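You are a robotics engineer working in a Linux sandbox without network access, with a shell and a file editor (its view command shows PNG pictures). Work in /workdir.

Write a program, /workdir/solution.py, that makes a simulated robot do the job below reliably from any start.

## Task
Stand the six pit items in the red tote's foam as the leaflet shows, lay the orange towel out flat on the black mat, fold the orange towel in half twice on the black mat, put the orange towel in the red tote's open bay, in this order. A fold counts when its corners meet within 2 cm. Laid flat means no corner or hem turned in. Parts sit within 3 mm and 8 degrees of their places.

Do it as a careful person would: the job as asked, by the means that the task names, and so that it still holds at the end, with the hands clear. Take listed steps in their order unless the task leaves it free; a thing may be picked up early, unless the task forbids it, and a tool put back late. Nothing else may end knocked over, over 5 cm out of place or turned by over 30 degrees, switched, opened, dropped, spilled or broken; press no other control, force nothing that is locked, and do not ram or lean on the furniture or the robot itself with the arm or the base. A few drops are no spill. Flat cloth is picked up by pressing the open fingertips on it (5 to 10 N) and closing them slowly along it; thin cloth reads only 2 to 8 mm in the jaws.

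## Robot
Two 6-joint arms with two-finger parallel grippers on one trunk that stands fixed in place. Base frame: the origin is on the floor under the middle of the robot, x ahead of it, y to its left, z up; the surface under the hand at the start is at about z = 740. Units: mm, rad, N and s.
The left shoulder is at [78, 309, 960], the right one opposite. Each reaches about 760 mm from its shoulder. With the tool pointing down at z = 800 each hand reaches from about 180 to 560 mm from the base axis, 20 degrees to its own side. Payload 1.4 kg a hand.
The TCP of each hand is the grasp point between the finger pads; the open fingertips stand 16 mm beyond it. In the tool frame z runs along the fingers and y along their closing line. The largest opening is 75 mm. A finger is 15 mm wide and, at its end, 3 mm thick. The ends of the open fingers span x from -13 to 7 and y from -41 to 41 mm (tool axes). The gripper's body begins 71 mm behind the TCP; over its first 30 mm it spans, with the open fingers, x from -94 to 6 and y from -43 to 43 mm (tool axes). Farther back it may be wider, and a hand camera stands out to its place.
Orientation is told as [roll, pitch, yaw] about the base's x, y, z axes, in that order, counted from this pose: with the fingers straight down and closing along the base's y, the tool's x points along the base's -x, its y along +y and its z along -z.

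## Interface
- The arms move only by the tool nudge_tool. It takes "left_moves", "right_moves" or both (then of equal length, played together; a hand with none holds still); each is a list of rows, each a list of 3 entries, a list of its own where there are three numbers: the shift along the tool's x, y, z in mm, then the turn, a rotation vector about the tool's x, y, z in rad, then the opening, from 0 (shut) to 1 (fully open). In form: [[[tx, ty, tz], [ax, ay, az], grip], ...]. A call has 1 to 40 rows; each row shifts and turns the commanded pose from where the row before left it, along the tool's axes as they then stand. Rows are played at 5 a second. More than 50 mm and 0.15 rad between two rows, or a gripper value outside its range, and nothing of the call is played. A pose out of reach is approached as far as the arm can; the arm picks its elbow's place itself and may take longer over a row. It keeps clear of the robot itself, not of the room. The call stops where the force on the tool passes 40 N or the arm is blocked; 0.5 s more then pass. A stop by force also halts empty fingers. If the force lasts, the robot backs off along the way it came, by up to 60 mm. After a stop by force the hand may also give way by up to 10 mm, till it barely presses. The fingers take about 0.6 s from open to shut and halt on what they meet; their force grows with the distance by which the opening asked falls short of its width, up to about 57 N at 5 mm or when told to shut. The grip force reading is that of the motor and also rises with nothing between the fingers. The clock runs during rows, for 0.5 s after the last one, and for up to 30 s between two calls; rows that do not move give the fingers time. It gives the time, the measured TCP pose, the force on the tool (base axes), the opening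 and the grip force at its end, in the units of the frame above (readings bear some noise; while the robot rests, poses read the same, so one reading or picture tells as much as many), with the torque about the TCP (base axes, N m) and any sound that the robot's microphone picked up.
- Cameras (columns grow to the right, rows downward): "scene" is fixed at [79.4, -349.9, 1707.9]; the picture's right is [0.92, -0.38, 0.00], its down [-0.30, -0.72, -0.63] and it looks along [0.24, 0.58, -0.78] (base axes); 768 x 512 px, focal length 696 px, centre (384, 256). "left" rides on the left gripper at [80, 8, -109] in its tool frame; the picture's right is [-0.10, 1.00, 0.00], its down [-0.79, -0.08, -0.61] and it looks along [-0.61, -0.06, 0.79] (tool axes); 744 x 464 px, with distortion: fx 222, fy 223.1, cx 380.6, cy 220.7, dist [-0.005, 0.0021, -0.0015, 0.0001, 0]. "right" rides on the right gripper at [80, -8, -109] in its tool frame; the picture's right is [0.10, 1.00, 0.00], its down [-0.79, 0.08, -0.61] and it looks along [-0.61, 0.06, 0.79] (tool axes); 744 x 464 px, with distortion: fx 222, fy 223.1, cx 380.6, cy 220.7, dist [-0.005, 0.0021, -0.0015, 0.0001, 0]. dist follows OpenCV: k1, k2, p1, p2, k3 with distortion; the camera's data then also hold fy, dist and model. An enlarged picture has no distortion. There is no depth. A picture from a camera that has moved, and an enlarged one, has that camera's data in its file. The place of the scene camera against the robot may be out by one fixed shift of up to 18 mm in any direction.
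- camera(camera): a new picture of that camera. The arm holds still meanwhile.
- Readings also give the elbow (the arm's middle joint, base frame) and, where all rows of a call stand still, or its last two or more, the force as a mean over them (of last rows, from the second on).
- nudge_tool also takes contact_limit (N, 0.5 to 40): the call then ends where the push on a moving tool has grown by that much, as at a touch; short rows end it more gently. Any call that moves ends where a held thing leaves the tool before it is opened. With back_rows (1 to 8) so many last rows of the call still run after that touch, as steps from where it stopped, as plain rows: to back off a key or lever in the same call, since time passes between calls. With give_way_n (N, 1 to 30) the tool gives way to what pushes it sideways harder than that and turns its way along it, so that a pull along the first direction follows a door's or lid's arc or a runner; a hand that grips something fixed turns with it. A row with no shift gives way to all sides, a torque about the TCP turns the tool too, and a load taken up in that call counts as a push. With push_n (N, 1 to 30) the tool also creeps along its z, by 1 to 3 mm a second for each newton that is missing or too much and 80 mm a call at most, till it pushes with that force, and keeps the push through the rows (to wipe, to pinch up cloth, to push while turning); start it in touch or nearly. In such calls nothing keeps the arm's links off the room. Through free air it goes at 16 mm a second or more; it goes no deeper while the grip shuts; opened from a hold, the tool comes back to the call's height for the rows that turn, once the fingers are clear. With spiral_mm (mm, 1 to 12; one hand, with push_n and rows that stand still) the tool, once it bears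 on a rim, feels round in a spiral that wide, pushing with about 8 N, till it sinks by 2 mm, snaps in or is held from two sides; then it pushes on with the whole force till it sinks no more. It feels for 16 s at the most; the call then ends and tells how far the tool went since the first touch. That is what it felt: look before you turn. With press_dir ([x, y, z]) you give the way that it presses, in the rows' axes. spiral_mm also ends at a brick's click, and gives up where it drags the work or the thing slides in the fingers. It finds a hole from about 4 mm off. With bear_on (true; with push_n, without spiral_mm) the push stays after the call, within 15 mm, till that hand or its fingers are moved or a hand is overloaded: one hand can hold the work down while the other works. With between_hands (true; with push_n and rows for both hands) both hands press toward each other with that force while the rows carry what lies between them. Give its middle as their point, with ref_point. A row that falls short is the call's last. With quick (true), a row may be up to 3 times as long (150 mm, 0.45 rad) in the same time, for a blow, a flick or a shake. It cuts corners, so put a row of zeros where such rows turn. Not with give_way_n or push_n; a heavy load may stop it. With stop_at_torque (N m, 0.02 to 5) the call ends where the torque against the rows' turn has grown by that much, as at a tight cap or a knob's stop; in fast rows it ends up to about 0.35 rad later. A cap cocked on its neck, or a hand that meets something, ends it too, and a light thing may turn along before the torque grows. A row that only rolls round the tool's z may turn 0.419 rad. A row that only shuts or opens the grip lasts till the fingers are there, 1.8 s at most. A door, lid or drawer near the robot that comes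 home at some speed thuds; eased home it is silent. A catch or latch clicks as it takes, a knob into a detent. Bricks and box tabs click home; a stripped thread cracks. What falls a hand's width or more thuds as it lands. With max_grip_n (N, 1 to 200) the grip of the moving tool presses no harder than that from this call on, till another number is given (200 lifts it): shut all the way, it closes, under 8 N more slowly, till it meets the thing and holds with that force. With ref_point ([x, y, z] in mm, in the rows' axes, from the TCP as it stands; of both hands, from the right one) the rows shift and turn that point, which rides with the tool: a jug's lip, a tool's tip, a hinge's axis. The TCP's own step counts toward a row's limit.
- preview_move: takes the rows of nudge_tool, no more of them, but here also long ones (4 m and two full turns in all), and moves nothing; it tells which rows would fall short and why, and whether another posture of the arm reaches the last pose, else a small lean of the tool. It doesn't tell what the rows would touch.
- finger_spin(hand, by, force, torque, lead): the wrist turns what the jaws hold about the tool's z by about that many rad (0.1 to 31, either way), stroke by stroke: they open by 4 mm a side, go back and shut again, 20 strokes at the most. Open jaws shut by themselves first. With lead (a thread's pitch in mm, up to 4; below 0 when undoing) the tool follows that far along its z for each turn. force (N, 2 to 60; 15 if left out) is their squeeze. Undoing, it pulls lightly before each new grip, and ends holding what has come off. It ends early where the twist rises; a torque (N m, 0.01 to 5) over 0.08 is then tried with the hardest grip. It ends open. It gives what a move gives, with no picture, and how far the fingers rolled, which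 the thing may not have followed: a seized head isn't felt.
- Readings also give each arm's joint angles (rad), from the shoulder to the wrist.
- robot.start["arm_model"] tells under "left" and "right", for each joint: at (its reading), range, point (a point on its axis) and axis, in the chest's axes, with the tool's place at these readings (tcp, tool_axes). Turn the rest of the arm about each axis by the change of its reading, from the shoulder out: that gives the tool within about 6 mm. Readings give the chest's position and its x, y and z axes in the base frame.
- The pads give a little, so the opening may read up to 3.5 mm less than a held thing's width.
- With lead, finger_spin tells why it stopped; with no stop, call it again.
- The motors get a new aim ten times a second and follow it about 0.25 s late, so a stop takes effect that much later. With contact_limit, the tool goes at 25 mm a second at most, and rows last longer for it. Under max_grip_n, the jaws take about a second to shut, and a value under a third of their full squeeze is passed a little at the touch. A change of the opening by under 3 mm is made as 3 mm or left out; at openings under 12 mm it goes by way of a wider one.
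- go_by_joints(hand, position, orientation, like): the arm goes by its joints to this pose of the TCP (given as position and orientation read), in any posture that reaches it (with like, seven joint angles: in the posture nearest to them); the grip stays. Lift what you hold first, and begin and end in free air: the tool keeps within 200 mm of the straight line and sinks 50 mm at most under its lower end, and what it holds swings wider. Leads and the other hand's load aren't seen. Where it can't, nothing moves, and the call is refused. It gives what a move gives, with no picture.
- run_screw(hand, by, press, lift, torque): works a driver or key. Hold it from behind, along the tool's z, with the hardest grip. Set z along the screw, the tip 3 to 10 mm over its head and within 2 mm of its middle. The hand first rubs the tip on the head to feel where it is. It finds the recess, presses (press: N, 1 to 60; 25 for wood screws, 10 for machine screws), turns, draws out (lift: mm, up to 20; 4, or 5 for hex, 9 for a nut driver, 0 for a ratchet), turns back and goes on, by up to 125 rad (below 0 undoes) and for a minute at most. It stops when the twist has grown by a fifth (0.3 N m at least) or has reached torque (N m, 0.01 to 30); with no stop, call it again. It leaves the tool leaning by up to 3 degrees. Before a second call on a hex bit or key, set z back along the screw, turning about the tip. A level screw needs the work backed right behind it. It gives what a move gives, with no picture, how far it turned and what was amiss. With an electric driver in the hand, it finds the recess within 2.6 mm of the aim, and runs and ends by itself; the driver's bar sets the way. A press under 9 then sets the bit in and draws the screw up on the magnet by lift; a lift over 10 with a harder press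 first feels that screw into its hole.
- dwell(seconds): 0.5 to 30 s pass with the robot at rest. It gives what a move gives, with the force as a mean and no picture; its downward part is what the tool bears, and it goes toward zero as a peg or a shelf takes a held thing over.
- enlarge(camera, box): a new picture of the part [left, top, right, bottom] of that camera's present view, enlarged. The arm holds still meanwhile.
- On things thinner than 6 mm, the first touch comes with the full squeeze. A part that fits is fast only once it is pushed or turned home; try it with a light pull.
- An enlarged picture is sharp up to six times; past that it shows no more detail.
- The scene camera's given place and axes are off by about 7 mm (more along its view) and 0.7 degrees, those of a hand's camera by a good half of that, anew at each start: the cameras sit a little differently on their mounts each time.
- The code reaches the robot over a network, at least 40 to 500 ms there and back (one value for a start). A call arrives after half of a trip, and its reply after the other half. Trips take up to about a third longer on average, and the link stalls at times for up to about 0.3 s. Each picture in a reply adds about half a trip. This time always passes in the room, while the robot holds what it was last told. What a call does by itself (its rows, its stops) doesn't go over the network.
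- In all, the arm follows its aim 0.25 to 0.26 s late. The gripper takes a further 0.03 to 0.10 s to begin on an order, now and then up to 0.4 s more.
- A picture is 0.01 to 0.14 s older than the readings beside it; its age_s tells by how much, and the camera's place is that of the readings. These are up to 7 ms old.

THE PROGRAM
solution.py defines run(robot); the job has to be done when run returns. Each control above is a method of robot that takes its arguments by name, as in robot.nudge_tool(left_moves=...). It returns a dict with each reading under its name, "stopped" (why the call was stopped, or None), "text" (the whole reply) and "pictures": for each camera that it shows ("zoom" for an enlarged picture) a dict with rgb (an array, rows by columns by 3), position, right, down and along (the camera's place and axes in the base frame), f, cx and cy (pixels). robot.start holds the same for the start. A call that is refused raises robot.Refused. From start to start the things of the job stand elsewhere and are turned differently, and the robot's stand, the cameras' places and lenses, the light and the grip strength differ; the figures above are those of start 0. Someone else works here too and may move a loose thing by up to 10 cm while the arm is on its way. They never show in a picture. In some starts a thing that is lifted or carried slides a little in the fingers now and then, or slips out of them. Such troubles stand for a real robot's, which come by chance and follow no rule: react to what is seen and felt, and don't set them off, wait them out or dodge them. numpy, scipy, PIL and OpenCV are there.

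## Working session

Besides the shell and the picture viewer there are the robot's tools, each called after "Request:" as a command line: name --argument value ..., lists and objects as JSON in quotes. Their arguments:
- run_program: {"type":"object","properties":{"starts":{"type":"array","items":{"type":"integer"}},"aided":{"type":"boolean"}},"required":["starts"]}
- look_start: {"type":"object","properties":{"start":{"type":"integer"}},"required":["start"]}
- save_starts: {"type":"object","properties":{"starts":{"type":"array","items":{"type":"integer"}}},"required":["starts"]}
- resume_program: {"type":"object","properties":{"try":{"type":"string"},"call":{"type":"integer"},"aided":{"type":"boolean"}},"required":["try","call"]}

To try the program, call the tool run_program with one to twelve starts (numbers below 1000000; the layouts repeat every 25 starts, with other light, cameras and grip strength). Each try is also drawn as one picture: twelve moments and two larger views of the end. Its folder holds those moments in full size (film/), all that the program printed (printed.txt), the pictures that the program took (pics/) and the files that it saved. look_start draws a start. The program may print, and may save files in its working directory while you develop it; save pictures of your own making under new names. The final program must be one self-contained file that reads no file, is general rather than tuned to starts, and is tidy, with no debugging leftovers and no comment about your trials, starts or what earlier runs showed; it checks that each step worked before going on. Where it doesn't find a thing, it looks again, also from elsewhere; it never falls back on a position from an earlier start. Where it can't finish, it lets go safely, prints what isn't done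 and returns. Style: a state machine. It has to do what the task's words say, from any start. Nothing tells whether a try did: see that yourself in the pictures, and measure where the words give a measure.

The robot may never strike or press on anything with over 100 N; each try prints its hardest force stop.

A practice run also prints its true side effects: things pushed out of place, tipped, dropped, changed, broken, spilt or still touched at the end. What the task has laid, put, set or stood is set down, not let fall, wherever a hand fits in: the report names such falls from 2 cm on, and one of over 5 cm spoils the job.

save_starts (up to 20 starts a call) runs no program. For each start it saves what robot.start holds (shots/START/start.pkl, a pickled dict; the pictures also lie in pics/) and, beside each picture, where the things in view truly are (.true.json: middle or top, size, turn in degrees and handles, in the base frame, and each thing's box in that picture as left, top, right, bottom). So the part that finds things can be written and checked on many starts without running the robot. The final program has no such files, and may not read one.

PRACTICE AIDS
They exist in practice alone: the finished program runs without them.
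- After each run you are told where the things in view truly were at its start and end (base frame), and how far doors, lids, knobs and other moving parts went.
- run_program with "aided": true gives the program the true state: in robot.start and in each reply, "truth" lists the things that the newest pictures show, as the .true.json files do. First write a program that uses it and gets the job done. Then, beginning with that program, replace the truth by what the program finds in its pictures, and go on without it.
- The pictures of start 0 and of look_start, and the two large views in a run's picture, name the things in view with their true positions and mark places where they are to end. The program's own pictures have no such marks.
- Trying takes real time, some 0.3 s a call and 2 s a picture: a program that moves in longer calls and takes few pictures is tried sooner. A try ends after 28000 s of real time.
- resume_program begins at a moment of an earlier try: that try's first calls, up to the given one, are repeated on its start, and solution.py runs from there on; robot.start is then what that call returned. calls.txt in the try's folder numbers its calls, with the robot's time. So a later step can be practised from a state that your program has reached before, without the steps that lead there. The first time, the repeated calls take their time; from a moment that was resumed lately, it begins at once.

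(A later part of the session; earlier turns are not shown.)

Request:
run_program --starts '[100,104,102,106,109,112,113,114,115,120,107,121]' --aided true

```text
start 100: the program ran to its end; ended at 314 s after 210 calls; force stops 0; side effects: none; picture: runs/083_start100/film.png
truly, at the start (base frame, mm): yellow oil bottle middle [277.0, 306.0, 781.0], turned 70.0 degrees; blue cleaner bottle middle [281.0, 365.0, 778.0], turned -3.0 degrees; clear wheel tube middle [353.0, 208.0, 766.0], turned -60.0 degrees; green battery tin middle [374.0, 275.0, 759.0], turned 177.0 degrees; purple step gauge middle [484.0, 342.0, 756.0], turned -124.0 degrees; pink grease pot middle [277.0, 222.0, 759.0], turned 105.0 degrees; orange towel middle [374.0, 511.0, 767.0], its own corners [[292.0, 547.0, 745.0], [392.0, 441.0, 745.0], [311.0, 493.0, 765.0], [467.0, 610.0, 750.0]], 22% lying open; black mat top [385.0, 410.0, 742.0], turned -90.0 degrees; red tote's open bay top [422.0, 20.0, 744.0], turned -90.0 degrees; red tote middle [375.0, 20.0, 754.0], turned -90.0 degrees; black motor box middle [290.0, -220.0, 758.0], turned 7.0 degrees; shipping label middle [458.0, -255.0, 815.0], turned -90.0 degrees; yellow wheel box middle [298.0, -295.0, 755.0], turned -4.0 degrees; label feeder middle [496.0, -255.0, 777.0], turned -90.0 degrees; pit kit leaflet middle [678.0, 169.0, 873.0], turned -95.0 degrees
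truly, at the end (base frame, mm): yellow oil bottle middle [261.0, 112.0, 793.0], turned 54.0 degrees; blue cleaner bottle middle [261.0, 63.0, 790.0], turned -63.0 degrees; clear wheel tube middle [262.0, 8.0, 778.0], turned -105.0 degrees; green battery tin middle [263.0, -58.0, 771.0], turned 90.0 degrees; purple step gauge middle [304.0, 56.0, 768.0], turned -90.0 degrees; pink grease pot middle [305.0, -39.0, 771.0], turned 56.0 degrees; orange towel middle [374.0, 511.0, 767.0], its own corners [[292.0, 547.0, 745.0], [392.0, 441.0, 745.0], [311.0, 493.0, 765.0], [467.0, 610.0, 750.0]], 22% lying open; black mat top [385.0, 410.0, 742.0], turned -90.0 degrees; red tote's open bay top [428.0, 22.0, 744.0], turned -90.0 degrees; white shell box middle [345.0, -380.0, 774.0], turned 0.0 degrees; yellow wheel box middle [298.0, -295.0, 755.0], turned -4.0 degrees; black motor box middle [290.0, -220.0, 758.0], turned 7.0 degrees; brown carton left bottom flap middle [295.0, -525.0, 748.0], turned to 0.0 degrees (shut 90.0, open 0.0); brown carton front bottom flap middle [291.0, -560.0, 742.0], turned to 0.0 degrees (shut 90.0, open 0.0); shipping label middle [458.0, -255.0, 815.0], turned -90.0 degrees; brown carton left wall middle [380.0, -525.0, 748.0], turned to 2.0 degrees (shut 90.0, open 0.0)
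truly, parts that move: brown carton left bottom flap turns from 90 (shut) to 0 (open) degrees: 0 at the start, 0 to 0 on the way, 0 at the end; brown carton front bottom flap turns from 90 (shut) to 0 (open) degrees: 0 at the start, 0 to 0 on the way, 0 at the end; brown carton left wall turns from 90 (shut) to 0 (open) degrees: 2 at the start, 2 to 2 on the way, 2 at the end
  ~~~~~~~~~~~~^^^^^^^^^^^^
  File "solution.py", line 2820, in g
    if after: after(self,r,*a,**k)
              ~~~~~^^^^^^^^^^^^^^^
TypeError: <lambda>() got an unexpected keyword argument 'slack'
real 426 s

start 104: the program ran to its end; ended at 297 s after 203 calls; force stops 0; side effects: none; picture: runs/083_start104/film.png
truly, at the start (base frame, mm): yellow oil bottle middle [398.0, 262.0, 781.0], turned 93.0 degrees; blue cleaner bottle middle [275.0, 307.0, 778.0], turned -126.0 degrees; clear wheel tube middle [500.0, 234.0, 766.0], turned -123.0 degrees; green battery tin middle [432.0, 339.0, 759.0], turned 46.0 degrees; purple step gauge middle [295.0, 365.0, 756.0], turned 3.0 degrees; pink grease pot middle [347.0, 231.0, 759.0], turned -23.0 degrees; orange towel middle [374.0, 511.0, 767.0], its own corners [[292.0, 547.0, 745.0], [392.0, 441.0, 745.0], [311.0, 493.0, 765.0], [467.0, 610.0, 750.0]], 22% lying open; black mat top [385.0, 410.0, 742.0], turned -90.0 degrees; red tote's open bay top [422.0, 20.0, 744.0], turned -90.0 degrees; red tote middle [375.0, 20.0, 754.0], turned -90.0 degrees; black motor box middle [290.0, -220.0, 758.0], turned 7.0 degrees; shipping label middle [458.0, -255.0, 815.0], turned -90.0 degrees; yellow wheel box middle [298.0, -295.0, 755.0], turned -4.0 degrees; label feeder middle [496.0, -255.0, 777.0], turned -90.0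 degrees; white shell box middle [345.0, -380.0, 774.0], turned 0.0 degrees
truly, at the end (base frame, mm): yellow oil bottle middle [258.0, 114.0, 793.0], turned 79.0 degrees; blue cleaner bottle middle [259.0, 64.0, 790.0], turned -172.0 degrees; clear wheel tube middle [259.0, 8.0, 778.0], turned -169.0 degrees; green battery tin middle [259.0, -57.0, 771.0], turned -90.0 degrees; purple step gauge middle [300.0, 55.0, 768.0], turned -90.0 degrees; pink grease pot middle [301.0, -38.0, 771.0], turned -115.0 degrees; orange towel middle [374.0, 511.0, 767.0], its own corners [[292.0, 547.0, 745.0], [392.0, 441.0, 745.0], [311.0, 493.0, 765.0], [467.0, 610.0, 750.0]], 22% lying open; black mat top [385.0, 410.0, 742.0], turned -90.0 degrees; red tote's open bay top [425.0, 21.0, 744.0], turned -90.0 degrees; white shell box middle [345.0, -380.0, 774.0], turned 0.0 degrees; yellow wheel box middle [298.0, -295.0, 755.0], turned -4.0 degrees; brown carton left bottom flap middle [295.0, -525.0, 748.0], turned to 0.0 degrees (shut 90.0, open 0.0); black motor box middle [290.0, -220.0, 758.0], turned 7.0 degrees; brown carton front bottom flap middle [291.0, -560.0, 742.0], turned to 0.0 degrees (shut 90.0, open 0.0); brown carton left wall middle [380.0, -525.0, 748.0], turned to 2.0 degrees (shut 90.0, open 0.0); shipping label middle [458.0, -255.0, 815.0], turned -90.0 degrees
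truly, parts that move: brown carton left bottom flap turns from 90 (shut) to 0 (open) degrees: 0 at the start, 0 to 0 on the way, 0 at the end; brown carton front bottom flap turns from 90 (shut) to 0 (open) degrees: 0 at the start, 0 to 0 on the way, 0 at the end; brown carton left wall turns from 90 (shut) to 0 (open) degrees: 2 at the start, 2 to 2 on the way, 2 at the end
  ~~~~~~~~~~~~^^^^^^^^^^^^
  File "solution.py", line 2820, in g
    if after: after(self,r,*a,**k)
              ~~~~~^^^^^^^^^^^^^^^
TypeError: <lambda>() got an unexpected keyword argument 'slack'
real 385 s

start 102: the program ran to its end; ended at 290 s after 218 calls; force stops 0; side effects: none; picture: runs/083_start102/film.png
truly, at the start (base frame, mm): yellow oil bottle middle [331.0, 50.0, 781.0], turned -98.0 degrees; blue cleaner bottle middle [533.0, 77.0, 778.0], turned 140.0 degrees; clear wheel tube middle [435.0, 94.0, 766.0], turned -50.0 degrees; green battery tin middle [536.0, 157.0, 759.0], turned -40.0 degrees; purple step gauge middle [372.0, 60.0, 756.0], turned -88.0 degrees; pink grease pot middle [284.0, -58.0, 759.0], turned 54.0 degrees; orange towel middle [460.0, 268.0, 768.0], its own corners [[373.0, 310.0, 745.0], [477.0, 198.0, 745.0], [396.0, 250.0, 769.0], [551.0, 367.0, 746.0]], 22% lying open; black mat top [435.0, 160.0, 742.0], turned -90.0 degrees; red tote's open bay top [471.0, -230.0, 744.0], turned -90.0 degrees; red tote middle [425.0, -230.0, 754.0], turned -90.0 degrees
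truly, at the end (base frame, mm): yellow oil bottle middle [307.0, -138.0, 793.0], turned -112.0 degrees; blue cleaner bottle middle [306.0, -188.0, 790.0], turned 109.0 degrees; clear wheel tube middle [307.0, -242.0, 778.0], turned -65.0 degrees; green battery tin middle [306.0, -308.0, 771.0], turned 90.0 degrees; purple step gauge middle [348.0, -195.0, 768.0], turned -90.0 degrees; pink grease pot middle [347.0, -290.0, 771.0], turned 8.0 degrees; orange towel middle [460.0, 268.0, 768.0], its own corners [[373.0, 310.0, 745.0], [477.0, 198.0, 745.0], [396.0, 250.0, 769.0], [551.0, 367.0, 746.0]], 22% lying open; black mat top [435.0, 160.0, 742.0], turned -90.0 degrees; red tote's open bay top [473.0, -230.0, 744.0], turned -90.0 degrees; black motor box middle [340.0, -470.0, 758.0], turned 7.0 degrees; yellow wheel box middle [348.0, -545.0, 755.0], turned -4.0 degrees; red tote middle [426.0, -230.0, 754.0], turned -90.0 degrees; shipping label middle [508.0, -505.0, 815.0], turned -90.0 degrees; white shell box middle [395.0, -630.0, 774.0], turned 0.0 degrees; label feeder middle [546.0, -505.0, 777.0], turned -90.0 degrees
  ~~~~~~~~~~~~^^^^^^^^^^^^
  File "solution.py", line 2820, in g
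    if after: after(self,r,*a,**k)
              ~~~~~^^^^^^^^^^^^^^^
TypeError: <lambda>() got an unexpected keyword argument 'slack'
real 400 s

start 106: the program ran to its end; ended at 450 s after 326 calls; force stops 0; side effects: none; picture: runs/083_start106/film.png
truly, at the start (base frame, mm): yellow oil bottle middle [468.0, -137.0, 781.0], turned 44.0 degrees; blue cleaner bottle middle [479.0, -77.0, 778.0], turned -105.0 degrees; clear wheel tube middle [402.0, -82.0, 766.0], turned -17.0 degrees; green battery tin middle [443.0, -27.0, 759.0], turned -45.0 degrees; purple step gauge middle [341.0, -36.0, 756.0], turned 45.0 degrees; pink grease pot middle [556.0, -104.0, 759.0], turned -19.0 degrees; orange towel middle [626.0, 98.0, 767.0], its own corners [[593.0, 181.0, 745.0], [589.0, 35.0, 745.0], [568.0, 129.0, 765.0], [761.0, 102.0, 750.0]], 22% lying open; black mat top [562.0, 18.0, 742.0], turned -135.0 degrees; red tote's open bay top [312.0, -284.0, 744.0], turned -135.0 degrees; red tote middle [279.0, -251.0, 754.0], turned -135.0 degrees; pit kit leaflet middle [575.0, -389.0, 873.0], turned -131.0 degrees; shipping label middle [144.0, -504.0, 815.0], turned -135.0 degrees
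truly, at the end (base frame, mm): yellow oil bottle middle [289.0, -114.0, 793.0], turned 178.0 degrees; blue cleaner bottle middle [254.0, -149.0, 790.0], turned -180.0 degrees; clear wheel tube middle [216.0, -188.0, 778.0], turned -33.0 degrees; green battery tin middle [169.0, -234.0, 771.0], turned 45.0 degrees; purple step gauge middle [279.0, -184.0, 768.0], turned -135.0 degrees; pink grease pot middle [211.0, -252.0, 771.0], turned 47.0 degrees; orange towel middle [626.0, 98.0, 767.0], its own corners [[593.0, 181.0, 745.0], [589.0, 35.0, 745.0], [568.0, 129.0, 765.0], [761.0, 102.0, 750.0]], 22% lying open; black mat top [562.0, 18.0, 742.0], turned -135.0 degrees; red tote's open bay top [342.0, -297.0, 744.0], turned -135.0 degrees; shipping label middle [144.0, -504.0, 815.0], turned -135.0 degrees; label feeder middle [171.0, -531.0, 777.0], turned -135.0 degrees; red tote middle [309.0, -264.0, 754.0], turned -135.0 degrees; pit kit leaflet middle [575.0, -389.0, 873.0], turned -131.0 degrees
  ~~~~~~~~~~~~^^^^^^^^^^^^
  File "solution.py", line 2820, in g
    if after: after(self,r,*a,**k)
              ~~~~~^^^^^^^^^^^^^^^
TypeError: <lambda>() got an unexpected keyword argument 'slack'
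real 601 s

start 109: the program ran to its end; ended at 473 s after 346 calls; force stops 0; side effects: none; picture: runs/083_start109/film.png
truly, at the start (base frame, mm): yellow oil bottle middle [516.0, -78.0, 781.0], turned 30.0 degrees; blue cleaner bottle middle [446.0, -113.0, 778.0], turned -125.0 degrees; clear wheel tube middle [436.0, 63.0, 766.0], turned 22.0 degrees; green battery tin middle [528.0, -18.0, 759.0], turned -42.0 degrees; purple step gauge middle [347.0, -32.0, 756.0], turned -122.0 degrees; pink grease pot middle [405.0, -61.0, 759.0], turned -141.0 degrees; orange towel middle [626.0, 98.0, 767.0], its own corners [[593.0, 181.0, 745.0], [589.0, 35.0, 745.0], [568.0, 129.0, 765.0], [761.0, 102.0, 750.0]], 22% lying open; black mat top [562.0, 18.0, 742.0], turned -135.0 degrees; red tote's open bay top [312.0, -284.0, 744.0], turned -135.0 degrees; red tote middle [279.0, -251.0, 754.0], turned -135.0 degrees; shipping label middle [144.0, -504.0, 815.0], turned -135.0 degrees; label feeder middle [171.0, -531.0, 777.0], turned -135.0 degrees
truly, at the end (base frame, mm): yellow oil bottle middle [288.0, -114.0, 793.0], turned -44.0 degrees; blue cleaner bottle middle [253.0, -149.0, 790.0], turned -126.0 degrees; clear wheel tube middle [215.0, -188.0, 778.0], turned -8.0 degrees; green battery tin middle [167.0, -234.0, 771.0], turned 45.0 degrees; purple step gauge middle [277.0, -184.0, 768.0], turned -135.0 degrees; pink grease pot middle [209.0, -251.0, 771.0], turned -126.0 degrees; orange towel middle [626.0, 98.0, 767.0], its own corners [[593.0, 181.0, 745.0], [589.0, 35.0, 745.0], [568.0, 129.0, 765.0], [761.0, 102.0, 750.0]], 22% lying open; black mat top [562.0, 18.0, 742.0], turned -135.0 degrees; red tote's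 open bay top [340.0, -297.0, 744.0], turned -135.0 degrees; shipping label middle [144.0, -504.0, 815.0], turned -135.0 degrees; label feeder middle [171.0, -531.0, 777.0], turned -135.0 degrees; red tote middle [307.0, -264.0, 754.0], turned -135.0 degrees
  ~~~~~~~~~~~~^^^^^^^^^^^^
  File "solution.py", line 2820, in g
    if after: after(self,r,*a,**k)
              ~~~~~^^^^^^^^^^^^^^^
TypeError: <lambda>() got an unexpected keyword argument 'slack'
real 586 s

start 112: the program ran to its end; ended at 356 s after 266 calls; force stops 0; side effects: none; picture: runs/083_start112/film.png
truly, at the start (base frame, mm): yellow oil bottle middle [522.0, 83.0, 781.0], turned -64.0 degrees; blue cleaner bottle middle [415.0, 115.0, 778.0], turned -91.0 degrees; clear wheel tube middle [547.0, 0.0, 766.0], turned -122.0 degrees; green battery tin middle [401.0, 41.0, 759.0], turned 177.0 degrees; purple step gauge middle [373.0, -43.0, 757.0], turned 172.0 degrees; pink grease pot middle [657.0, 134.0, 759.0], turned -145.0 degrees; orange towel middle [544.0, 270.0, 767.0], its own corners [[461.0, 312.0, 745.0], [560.0, 198.0, 745.0], [480.0, 254.0, 768.0], [639.0, 365.0, 753.0]], 22% lying open; black mat top [535.0, 160.0, 742.0], turned -90.0 degrees; red tote's open bay top [571.0, -230.0, 744.0], turned -90.0 degrees; red tote middle [525.0, -230.0, 754.0], turned -90.0 degrees
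truly, at the end (base frame, mm): yellow oil bottle middle [406.0, -140.0, 793.0], turned -87.0 degrees; blue cleaner bottle middle [407.0, -191.0, 790.0], turned -16.0 degrees; clear wheel tube middle [407.0, -245.0, 778.0], turned -137.0 degrees; green battery tin middle [408.0, -311.0, 771.0], turned 90.0 degrees; purple step gauge middle [449.0, -198.0, 768.0], turned -90.0 degrees; pink grease pot middle [449.0, -292.0, 771.0], turned 142.0 degrees; orange towel middle [544.0, 270.0, 767.0], its own corners [[461.0, 312.0, 745.0], [560.0, 198.0, 745.0], [480.0, 254.0, 768.0], [639.0, 365.0, 753.0]], 22% lying open; black mat top [535.0, 160.0, 742.0], turned -90.0 degrees; red tote's open bay top [573.0, -232.0, 744.0], turned -90.0 degrees; black motor box middle [440.0, -470.0, 758.0], turned 7.0 degrees; yellow wheel box middle [448.0, -545.0, 755.0], turned -4.0 degrees; red tote middle [527.0, -232.0, 754.0], turned -90.0 degrees; white shell box middle [495.0, -630.0, 774.0], turned 0.0 degrees
  ~~~~~~~~~~~~^^^^^^^^^^^^
  File "solution.py", line 2820, in g
    if after: after(self,r,*a,**k)
              ~~~~~^^^^^^^^^^^^^^^
TypeError: <lambda>() got an unexpected keyword argument 'slack'
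Setback: the yellow oil bottle is not seated.
real 463 s

start 113: the program ran to its end; ended at 367 s after 282 calls; force stops 0; side effects: none; picture: runs/083_start113/film.png
truly, at the start (base frame, mm): yellow oil bottle middle [401.0, -118.0, 781.0], turned -67.0 degrees; blue cleaner bottle middle [475.0, -156.0, 778.0], turned -69.0 degrees; clear wheel tube middle [430.0, -252.0, 766.0], turned -56.0 degrees; green battery tin middle [634.0, -163.0, 759.0], turned -132.0 degrees; purple step gauge middle [498.0, -80.0, 756.0], turned 131.0 degrees; pink grease pot middle [486.0, -276.0, 759.0], turned 135.0 degrees; orange towel middle [626.0, -44.0, 767.0], its own corners [[593.0, 39.0, 745.0], [589.0, -106.0, 745.0], [568.0, -13.0, 765.0], [761.0, -40.0, 750.0]], 22% lying open; black mat top [562.0, -124.0, 742.0], turned -135.0 degrees; red tote's open bay top [312.0, -425.0, 744.0], turned -135.0 degrees; red tote middle [279.0, -392.0, 754.0], turned -135.0 degrees; pit kit leaflet middle [585.0, -607.0, 873.0], turned -132.0 degrees
truly, at the end (base frame, mm): yellow oil bottle middle [288.0, -257.0, 793.0], turned -81.0 degrees; blue cleaner bottle middle [251.0, -291.0, 790.0], turned -85.0 degrees; clear wheel tube middle [213.0, -329.0, 778.0], turned -27.0 degrees; purple step gauge middle [276.0, -326.0, 768.0], turned -135.0 degrees; pink grease pot middle [208.0, -393.0, 771.0], turned 136.0 degrees; orange towel middle [626.0, -44.0, 767.0], its own corners [[593.0, 39.0, 745.0], [589.0, -106.0, 745.0], [568.0, -13.0, 765.0], [761.0, -40.0, 750.0]], 22% lying open; black mat top [562.0, -124.0, 742.0], turned -135.0 degrees; red tote's open bay top [338.0, -440.0, 744.0], turned -135.0 degrees
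  ~~~~~~~~~~~~^^^^^^^^^^^^
  File "solution.py", line 2820, in g
    if after: after(self,r,*a,**k)
              ~~~~~^^^^^^^^^^^^^^^
TypeError: <lambda>() got an unexpected keyword argument 'slack'
real 518 s

start 114: the program ran to its end; ended at 302 s after 221 calls; force stops 0; side effects: none; picture: runs/083_start114/film.png
truly, at the start (base frame, mm): yellow oil bottle middle [531.0, 49.0, 781.0], turned 57.0 degrees; blue cleaner bottle middle [443.0, 7.0, 778.0], turned 1.0 degrees; clear wheel tube middle [421.0, 168.0, 766.0], turned 63.0 degrees; green battery tin middle [557.0, 152.0, 759.0], turned -42.0 degrees; purple step gauge middle [338.0, 11.0, 756.0], turned 28.0 degrees; pink grease pot middle [446.0, 85.0, 759.0], turned -35.0 degrees; orange towel middle [488.0, 307.0, 767.0], its own corners [[401.0, 343.0, 745.0], [510.0, 238.0, 745.0], [424.0, 279.0, 765.0], [575.0, 411.0, 750.0]], 22% lying open; black mat top [485.0, 210.0, 742.0], turned -90.0 degrees; red tote's open bay top [521.0, -180.0, 744.0], turned -90.0 degrees; black motor box middle [390.0, -420.0, 758.0], turned 7.0 degrees; yellow wheel box middle [398.0, -495.0, 755.0], turned -4.0 degrees; white shell box middle [445.0, -580.0, 774.0], turned 0.0 degrees; shipping label middle [558.0, -455.0, 815.0], turned -90.0 degrees; red tote middle [475.0, -180.0, 754.0], turned -90.0 degrees; label feeder middle [596.0, -455.0, 777.0], turned -90.0 degrees; brown carton left bottom flap middle [395.0, -725.0, 748.0], turned to 0.0 degrees (shut 90.0, open 0.0)
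truly, at the end (base frame, mm): yellow oil bottle middle [357.0, -88.0, 793.0], turned 12.0 degrees; blue cleaner bottle middle [357.0, -138.0, 790.0], turned -15.0 degrees; clear wheel tube middle [356.0, -191.0, 778.0], turned 20.0 degrees; green battery tin middle [356.0, -257.0, 771.0], turned -90.0 degrees; purple step gauge middle [398.0, -144.0, 768.0], turned -90.0 degrees; pink grease pot middle [399.0, -240.0, 771.0], turned -66.0 degrees; orange towel middle [488.0, 307.0, 767.0], its own corners [[401.0, 343.0, 745.0], [510.0, 238.0, 745.0], [424.0, 279.0, 765.0], [575.0, 411.0, 750.0]], 22% lying open; black mat top [485.0, 210.0, 742.0], turned -90.0 degrees; red tote's open bay top [523.0, -180.0, 744.0], turned -90.0 degrees; black motor box middle [390.0, -420.0, 758.0], turned 7.0 degrees; yellow wheel box middle [398.0, -495.0, 755.0], turned -4.0 degrees; white shell box middle [445.0, -580.0, 774.0], turned 0.0 degrees; red tote middle [477.0, -180.0, 754.0], turned -90.0 degrees; shipping label middle [558.0, -455.0, 815.0], turned -90.0 degrees
truly, parts that move: brown carton left bottom flap turns from 90 (shut) to 0 (open) degrees: 0 at the start, 0 to 0 on the way, 0 at the end
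  ~~~~~~~~~~~~^^^^^^^^^^^^
  File "solution.py", line 2820, in g
    if after: after(self,r,*a,**k)
              ~~~~~^^^^^^^^^^^^^^^
TypeError: <lambda>() got an unexpected keyword argument 'slack'
real 431 s

start 115: the program ran to its end; ended at 294 s after 215 calls; force stops 0; side effects: none; picture: runs/083_start115/film.png
truly, at the start (base frame, mm): yellow oil bottle middle [396.0, 13.0, 781.0], turned -159.0 degrees; blue cleaner bottle middle [287.0, 155.0, 778.0], turned 130.0 degrees; clear wheel tube middle [504.0, 9.0, 766.0], turned -54.0 degrees; green battery tin middle [305.0, -3.0, 759.0], turned 90.0 degrees; purple step gauge middle [400.0, 111.0, 756.0], turned -40.0 degrees; pink grease pot middle [321.0, 73.0, 759.0], turned -103.0 degrees; orange towel middle [351.0, 302.0, 768.0], its own corners [[266.0, 341.0, 745.0], [369.0, 232.0, 745.0], [288.0, 283.0, 767.0], [444.0, 395.0, 745.0]], 22% lying open; black mat top [385.0, 210.0, 742.0], turned -90.0 degrees; red tote's open bay top [421.0, -180.0, 744.0], turned -90.0 degrees; black motor box middle [290.0, -420.0, 758.0], turned 7.0 degrees; shipping label middle [458.0, -455.0, 815.0], turned -90.0 degrees; yellow wheel box middle [298.0, -495.0, 755.0], turned -4.0 degrees; white shell box middle [345.0, -580.0, 774.0], turned 0.0 degrees; label feeder middle [496.0, -455.0, 777.0], turned -90.0 degrees; red tote middle [375.0, -180.0, 754.0], turned -90.0 degrees; brown carton left bottom flap middle [295.0, -725.0, 748.0], turned to 0.0 degrees (shut 90.0, open 0.0)
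truly, at the end (base frame, mm): yellow oil bottle middle [255.0, -84.0, 793.0], turned -160.0 degrees; blue cleaner bottle middle [255.0, -135.0, 790.0], turned 97.0 degrees; clear wheel tube middle [254.0, -189.0, 778.0], turned -99.0 degrees; green battery tin middle [254.0, -255.0, 771.0], turned 90.0 degrees; purple step gauge middle [295.0, -142.0, 768.0], turned -90.0 degrees; pink grease pot middle [296.0, -237.0, 771.0], turned -148.0 degrees; orange towel middle [351.0, 302.0, 768.0], its own corners [[266.0, 341.0, 745.0], [369.0, 232.0, 745.0], [288.0, 283.0, 767.0], [444.0, 395.0, 745.0]], 22% lying open; black mat top [385.0, 210.0, 742.0], turned -90.0 degrees; red tote's open bay top [420.0, -177.0, 744.0], turned -90.0 degrees; black motor box middle [290.0, -420.0, 758.0], turned 7.0 degrees; yellow wheel box middle [298.0, -495.0, 755.0], turned -4.0 degrees; shipping label middle [458.0, -455.0, 815.0], turned -90.0 degrees; white shell box middle [345.0, -580.0, 774.0], turned 0.0 degrees; red tote middle [374.0, -177.0, 754.0], turned -90.0 degrees; label feeder middle [496.0, -455.0, 777.0], turned -90.0 degrees; brown carton left bottom flap middle [295.0, -725.0, 748.0], turned to 0.0 degrees (shut 90.0, open 0.0)
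truly, parts that move: brown carton left bottom flap turns from 90 (shut) to 0 (open) degrees: 0 at the start, 0 to 0 on the way, 0 at the end
  ~~~~~~~~~~~~^^^^^^^^^^^^
  File "solution.py", line 2820, in g
    if after: after(self,r,*a,**k)
              ~~~~~^^^^^^^^^^^^^^^
TypeError: <lambda>() got an unexpected keyword argument 'slack'
real 404 s

start 120: the program ran to its end; ended at 286 s after 225 calls; force stops 0; side effects: none; picture: runs/083_start120/film.png
truly, at the start (base frame, mm): yellow oil bottle middle [543.0, -394.0, 781.0], turned -125.0 degrees; blue cleaner bottle middle [448.0, -311.0, 778.0], turned -6.0 degrees; clear wheel tube middle [299.0, -308.0, 766.0], turned 149.0 degrees; green battery tin middle [365.0, -380.0, 759.0], turned -121.0 degrees; purple step gauge middle [352.0, -235.0, 756.0], turned -132.0 degrees; pink grease pot middle [437.0, -438.0, 759.0], turned 127.0 degrees; orange towel middle [524.0, -179.0, 767.0], its own corners [[483.0, -95.0, 745.0], [493.0, -245.0, 745.0], [463.0, -153.0, 766.0], [659.0, -166.0, 754.0]], 22% lying open; black mat top [491.0, -265.0, 742.0], turned -135.0 degrees; red tote's open bay top [241.0, -567.0, 744.0], turned -135.0 degrees; red tote middle [209.0, -534.0, 754.0], turned -135.0 degrees; pit kit leaflet middle [559.0, -622.0, 873.0], turned -144.0 degrees
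truly, at the end (base frame, mm): yellow oil bottle middle [224.0, -388.0, 793.0], turned 143.0 degrees; blue cleaner bottle middle [190.0, -423.0, 790.0], turned -5.0 degrees; clear wheel tube middle [152.0, -462.0, 778.0], turned 57.0 degrees; green battery tin middle [105.0, -509.0, 771.0], turned 45.0 degrees; purple step gauge middle [215.0, -458.0, 768.0], turned -135.0 degrees; pink grease pot middle [147.0, -526.0, 771.0], turned 68.0 degrees; orange towel middle [524.0, -179.0, 767.0], its own corners [[483.0, -95.0, 745.0], [493.0, -245.0, 745.0], [463.0, -153.0, 766.0], [659.0, -166.0, 754.0]], 22% lying open; black mat top [491.0, -265.0, 742.0], turned -135.0 degrees; red tote's open bay top [278.0, -571.0, 744.0], turned -135.0 degrees; red tote middle [245.0, -538.0, 754.0], turned -135.0 degrees; pit kit leaflet middle [559.0, -622.0, 873.0], turned -144.0 degrees
  ~~~~~~~~~~~~^^^^^^^^^^^^
  File "solution.py", line 2820, in g
    if after: after(self,r,*a,**k)
              ~~~~~^^^^^^^^^^^^^^^
TypeError: <lambda>() got an unexpected keyword argument 'slack'
Setback: the tote did not follow.
real 397 s

start 107: the program ran to its end; ended at 279 s after 192 calls; force stops 0; side effects: none; picture: runs/083_start107/film.png
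truly, at the start (base frame, mm): yellow oil bottle middle [562.0, 3.0, 781.0], turned 48.0 degrees; blue cleaner bottle middle [400.0, -24.0, 778.0], turned -173.0 degrees; clear wheel tube middle [499.0, 16.0, 766.0], turned -129.0 degrees; green battery tin middle [350.0, 51.0, 759.0], turned 110.0 degrees; purple step gauge middle [543.0, -47.0, 756.0], turned 12.0 degrees; pink grease pot middle [416.0, 111.0, 759.0], turned 163.0 degrees; orange towel middle [433.0, 267.0, 768.0], its own corners [[349.0, 310.0, 745.0], [449.0, 196.0, 746.0], [369.0, 251.0, 767.0], [530.0, 360.0, 749.0]], 22% lying open; black mat top [435.0, 160.0, 742.0], turned -90.0 degrees; red tote's open bay top [471.0, -230.0, 744.0], turned -90.0 degrees; red tote middle [425.0, -230.0, 754.0], turned -90.0 degrees
truly, at the end (base frame, mm): yellow oil bottle middle [307.0, -139.0, 793.0], turned 19.0 degrees; blue cleaner bottle middle [307.0, -189.0, 790.0], turned 169.0 degrees; clear wheel tube middle [308.0, -242.0, 778.0], turned -39.0 degrees; green battery tin middle [307.0, -308.0, 771.0], turned -90.0 degrees; purple step gauge middle [349.0, -195.0, 768.0], turned -90.0 degrees; pink grease pot middle [349.0, -290.0, 771.0], turned -135.0 degrees; orange towel middle [433.0, 267.0, 768.0], its own corners [[349.0, 310.0, 745.0], [449.0, 196.0, 746.0], [369.0, 251.0, 767.0], [530.0, 360.0, 749.0]], 22% lying open; black mat top [435.0, 160.0, 742.0], turned -90.0 degrees; red tote's open bay top [474.0, -230.0, 744.0], turned -90.0 degrees; black motor box middle [340.0, -470.0, 758.0], turned 7.0 degrees; yellow wheel box middle [348.0, -545.0, 755.0], turned -4.0 degrees; red tote middle [427.0, -230.0, 754.0], turned -90.0 degrees; shipping label middle [508.0, -505.0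, 815.0], turned -90.0 degrees; white shell box middle [395.0, -630.0, 774.0], turned 0.0 degrees; label feeder middle [546.0, -505.0, 777.0], turned -90.0 degrees; second window handle middle [194.0, 579.0, 1277.0], turned to 0.0 degrees (shut 0.0, open 90.0)
truly, parts that move: second window handle turns from 0 (shut) to 90 (open) degrees: 0 at the start, 0 to 0 on the way, 0 at the end
  ~~~~~~~~~~~~^^^^^^^^^^^^
  File "solution.py", line 2820, in g
    if after: after(self,r,*a,**k)
              ~~~~~^^^^^^^^^^^^^^^
TypeError: <lambda>() got an unexpected keyword argument 'slack'
real 380 s

start 121: the program ran to its end; ended at 352 s after 230 calls; force stops 0; side effects: none; picture: runs/083_start121/film.png
truly, at the start (base frame, mm): yellow oil bottle middle [536.0, 248.0, 781.0], turned -45.0 degrees; blue cleaner bottle middle [415.0, 216.0, 778.0], turned -52.0 degrees; clear wheel tube middle [522.0, 30.0, 766.0], turned -164.0 degrees; green battery tin middle [461.0, 121.0, 759.0], turned 83.0 degrees; purple step gauge middle [389.0, 102.0, 756.0], turned 145.0 degrees; pink grease pot middle [387.0, 31.0, 759.0], turned 63.0 degrees; orange towel middle [445.0, 317.0, 768.0], its own corners [[358.0, 355.0, 745.0], [462.0, 247.0, 745.0], [380.0, 257.0, 818.0], [534.0, 417.0, 745.0]], 22% lying open; black mat top [485.0, 210.0, 742.0], turned -90.0 degrees; red tote's open bay top [521.0, -180.0, 744.0], turned -90.0 degrees; black motor box middle [390.0, -420.0, 758.0], turned 7.0 degrees; yellow wheel box middle [398.0, -495.0, 755.0], turned -4.0 degrees; shipping label middle [558.0, -455.0, 815.0], turned -90.0 degrees; white shell box middle [445.0, -580.0, 774.0], turned 0.0 degrees; red tote middle [475.0, -180.0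, 754.0], turned -90.0 degrees; label feeder middle [596.0, -455.0, 777.0], turned -90.0 degrees; brown carton left bottom flap middle [395.0, -725.0, 748.0], turned to 0.0 degrees (shut 90.0, open 0.0)
truly, at the end (base frame, mm): yellow oil bottle middle [355.0, -87.0, 793.0], turned -75.0 degrees; blue cleaner bottle middle [355.0, -137.0, 790.0], turned -98.0 degrees; clear wheel tube middle [354.0, -190.0, 778.0], turned -180.0 degrees; green battery tin middle [354.0, -257.0, 771.0], turned 89.0 degrees; purple step gauge middle [396.0, -139.0, 775.0], turned -90.0 degrees; pink grease pot middle [397.0, -239.0, 771.0], turned 48.0 degrees; orange towel middle [445.0, 317.0, 768.0], its own corners [[358.0, 355.0, 745.0], [462.0, 247.0, 745.0], [380.0, 257.0, 818.0], [534.0, 417.0, 745.0]], 22% lying open; black mat top [485.0, 210.0, 742.0], turned -90.0 degrees; red tote's open bay top [521.0, -179.0, 744.0], turned -90.0 degrees; black motor box middle [390.0, -420.0, 758.0], turned 7.0 degrees; yellow wheel box middle [398.0, -495.0, 755.0], turned -4.0 degrees; white shell box middle [445.0, -580.0, 774.0], turned 0.0 degrees; red tote middle [474.0, -179.0, 754.0], turned -90.0 degrees; shipping label middle [558.0, -455.0, 815.0], turned -90.0 degrees
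truly, parts that move: brown carton left bottom flap turns from 90 (shut) to 0 (open) degrees: 0 at the start, 0 to 0 on the way, 0 at the end
  ~~~~~~~~~~~~^^^^^^^^^^^^
  File "solution.py", line 2820, in g
    if after: after(self,r,*a,**k)
              ~~~~~^^^^^^^^^^^^^^^
TypeError: <lambda>() got an unexpected keyword argument 'slack'
real 466 s
```

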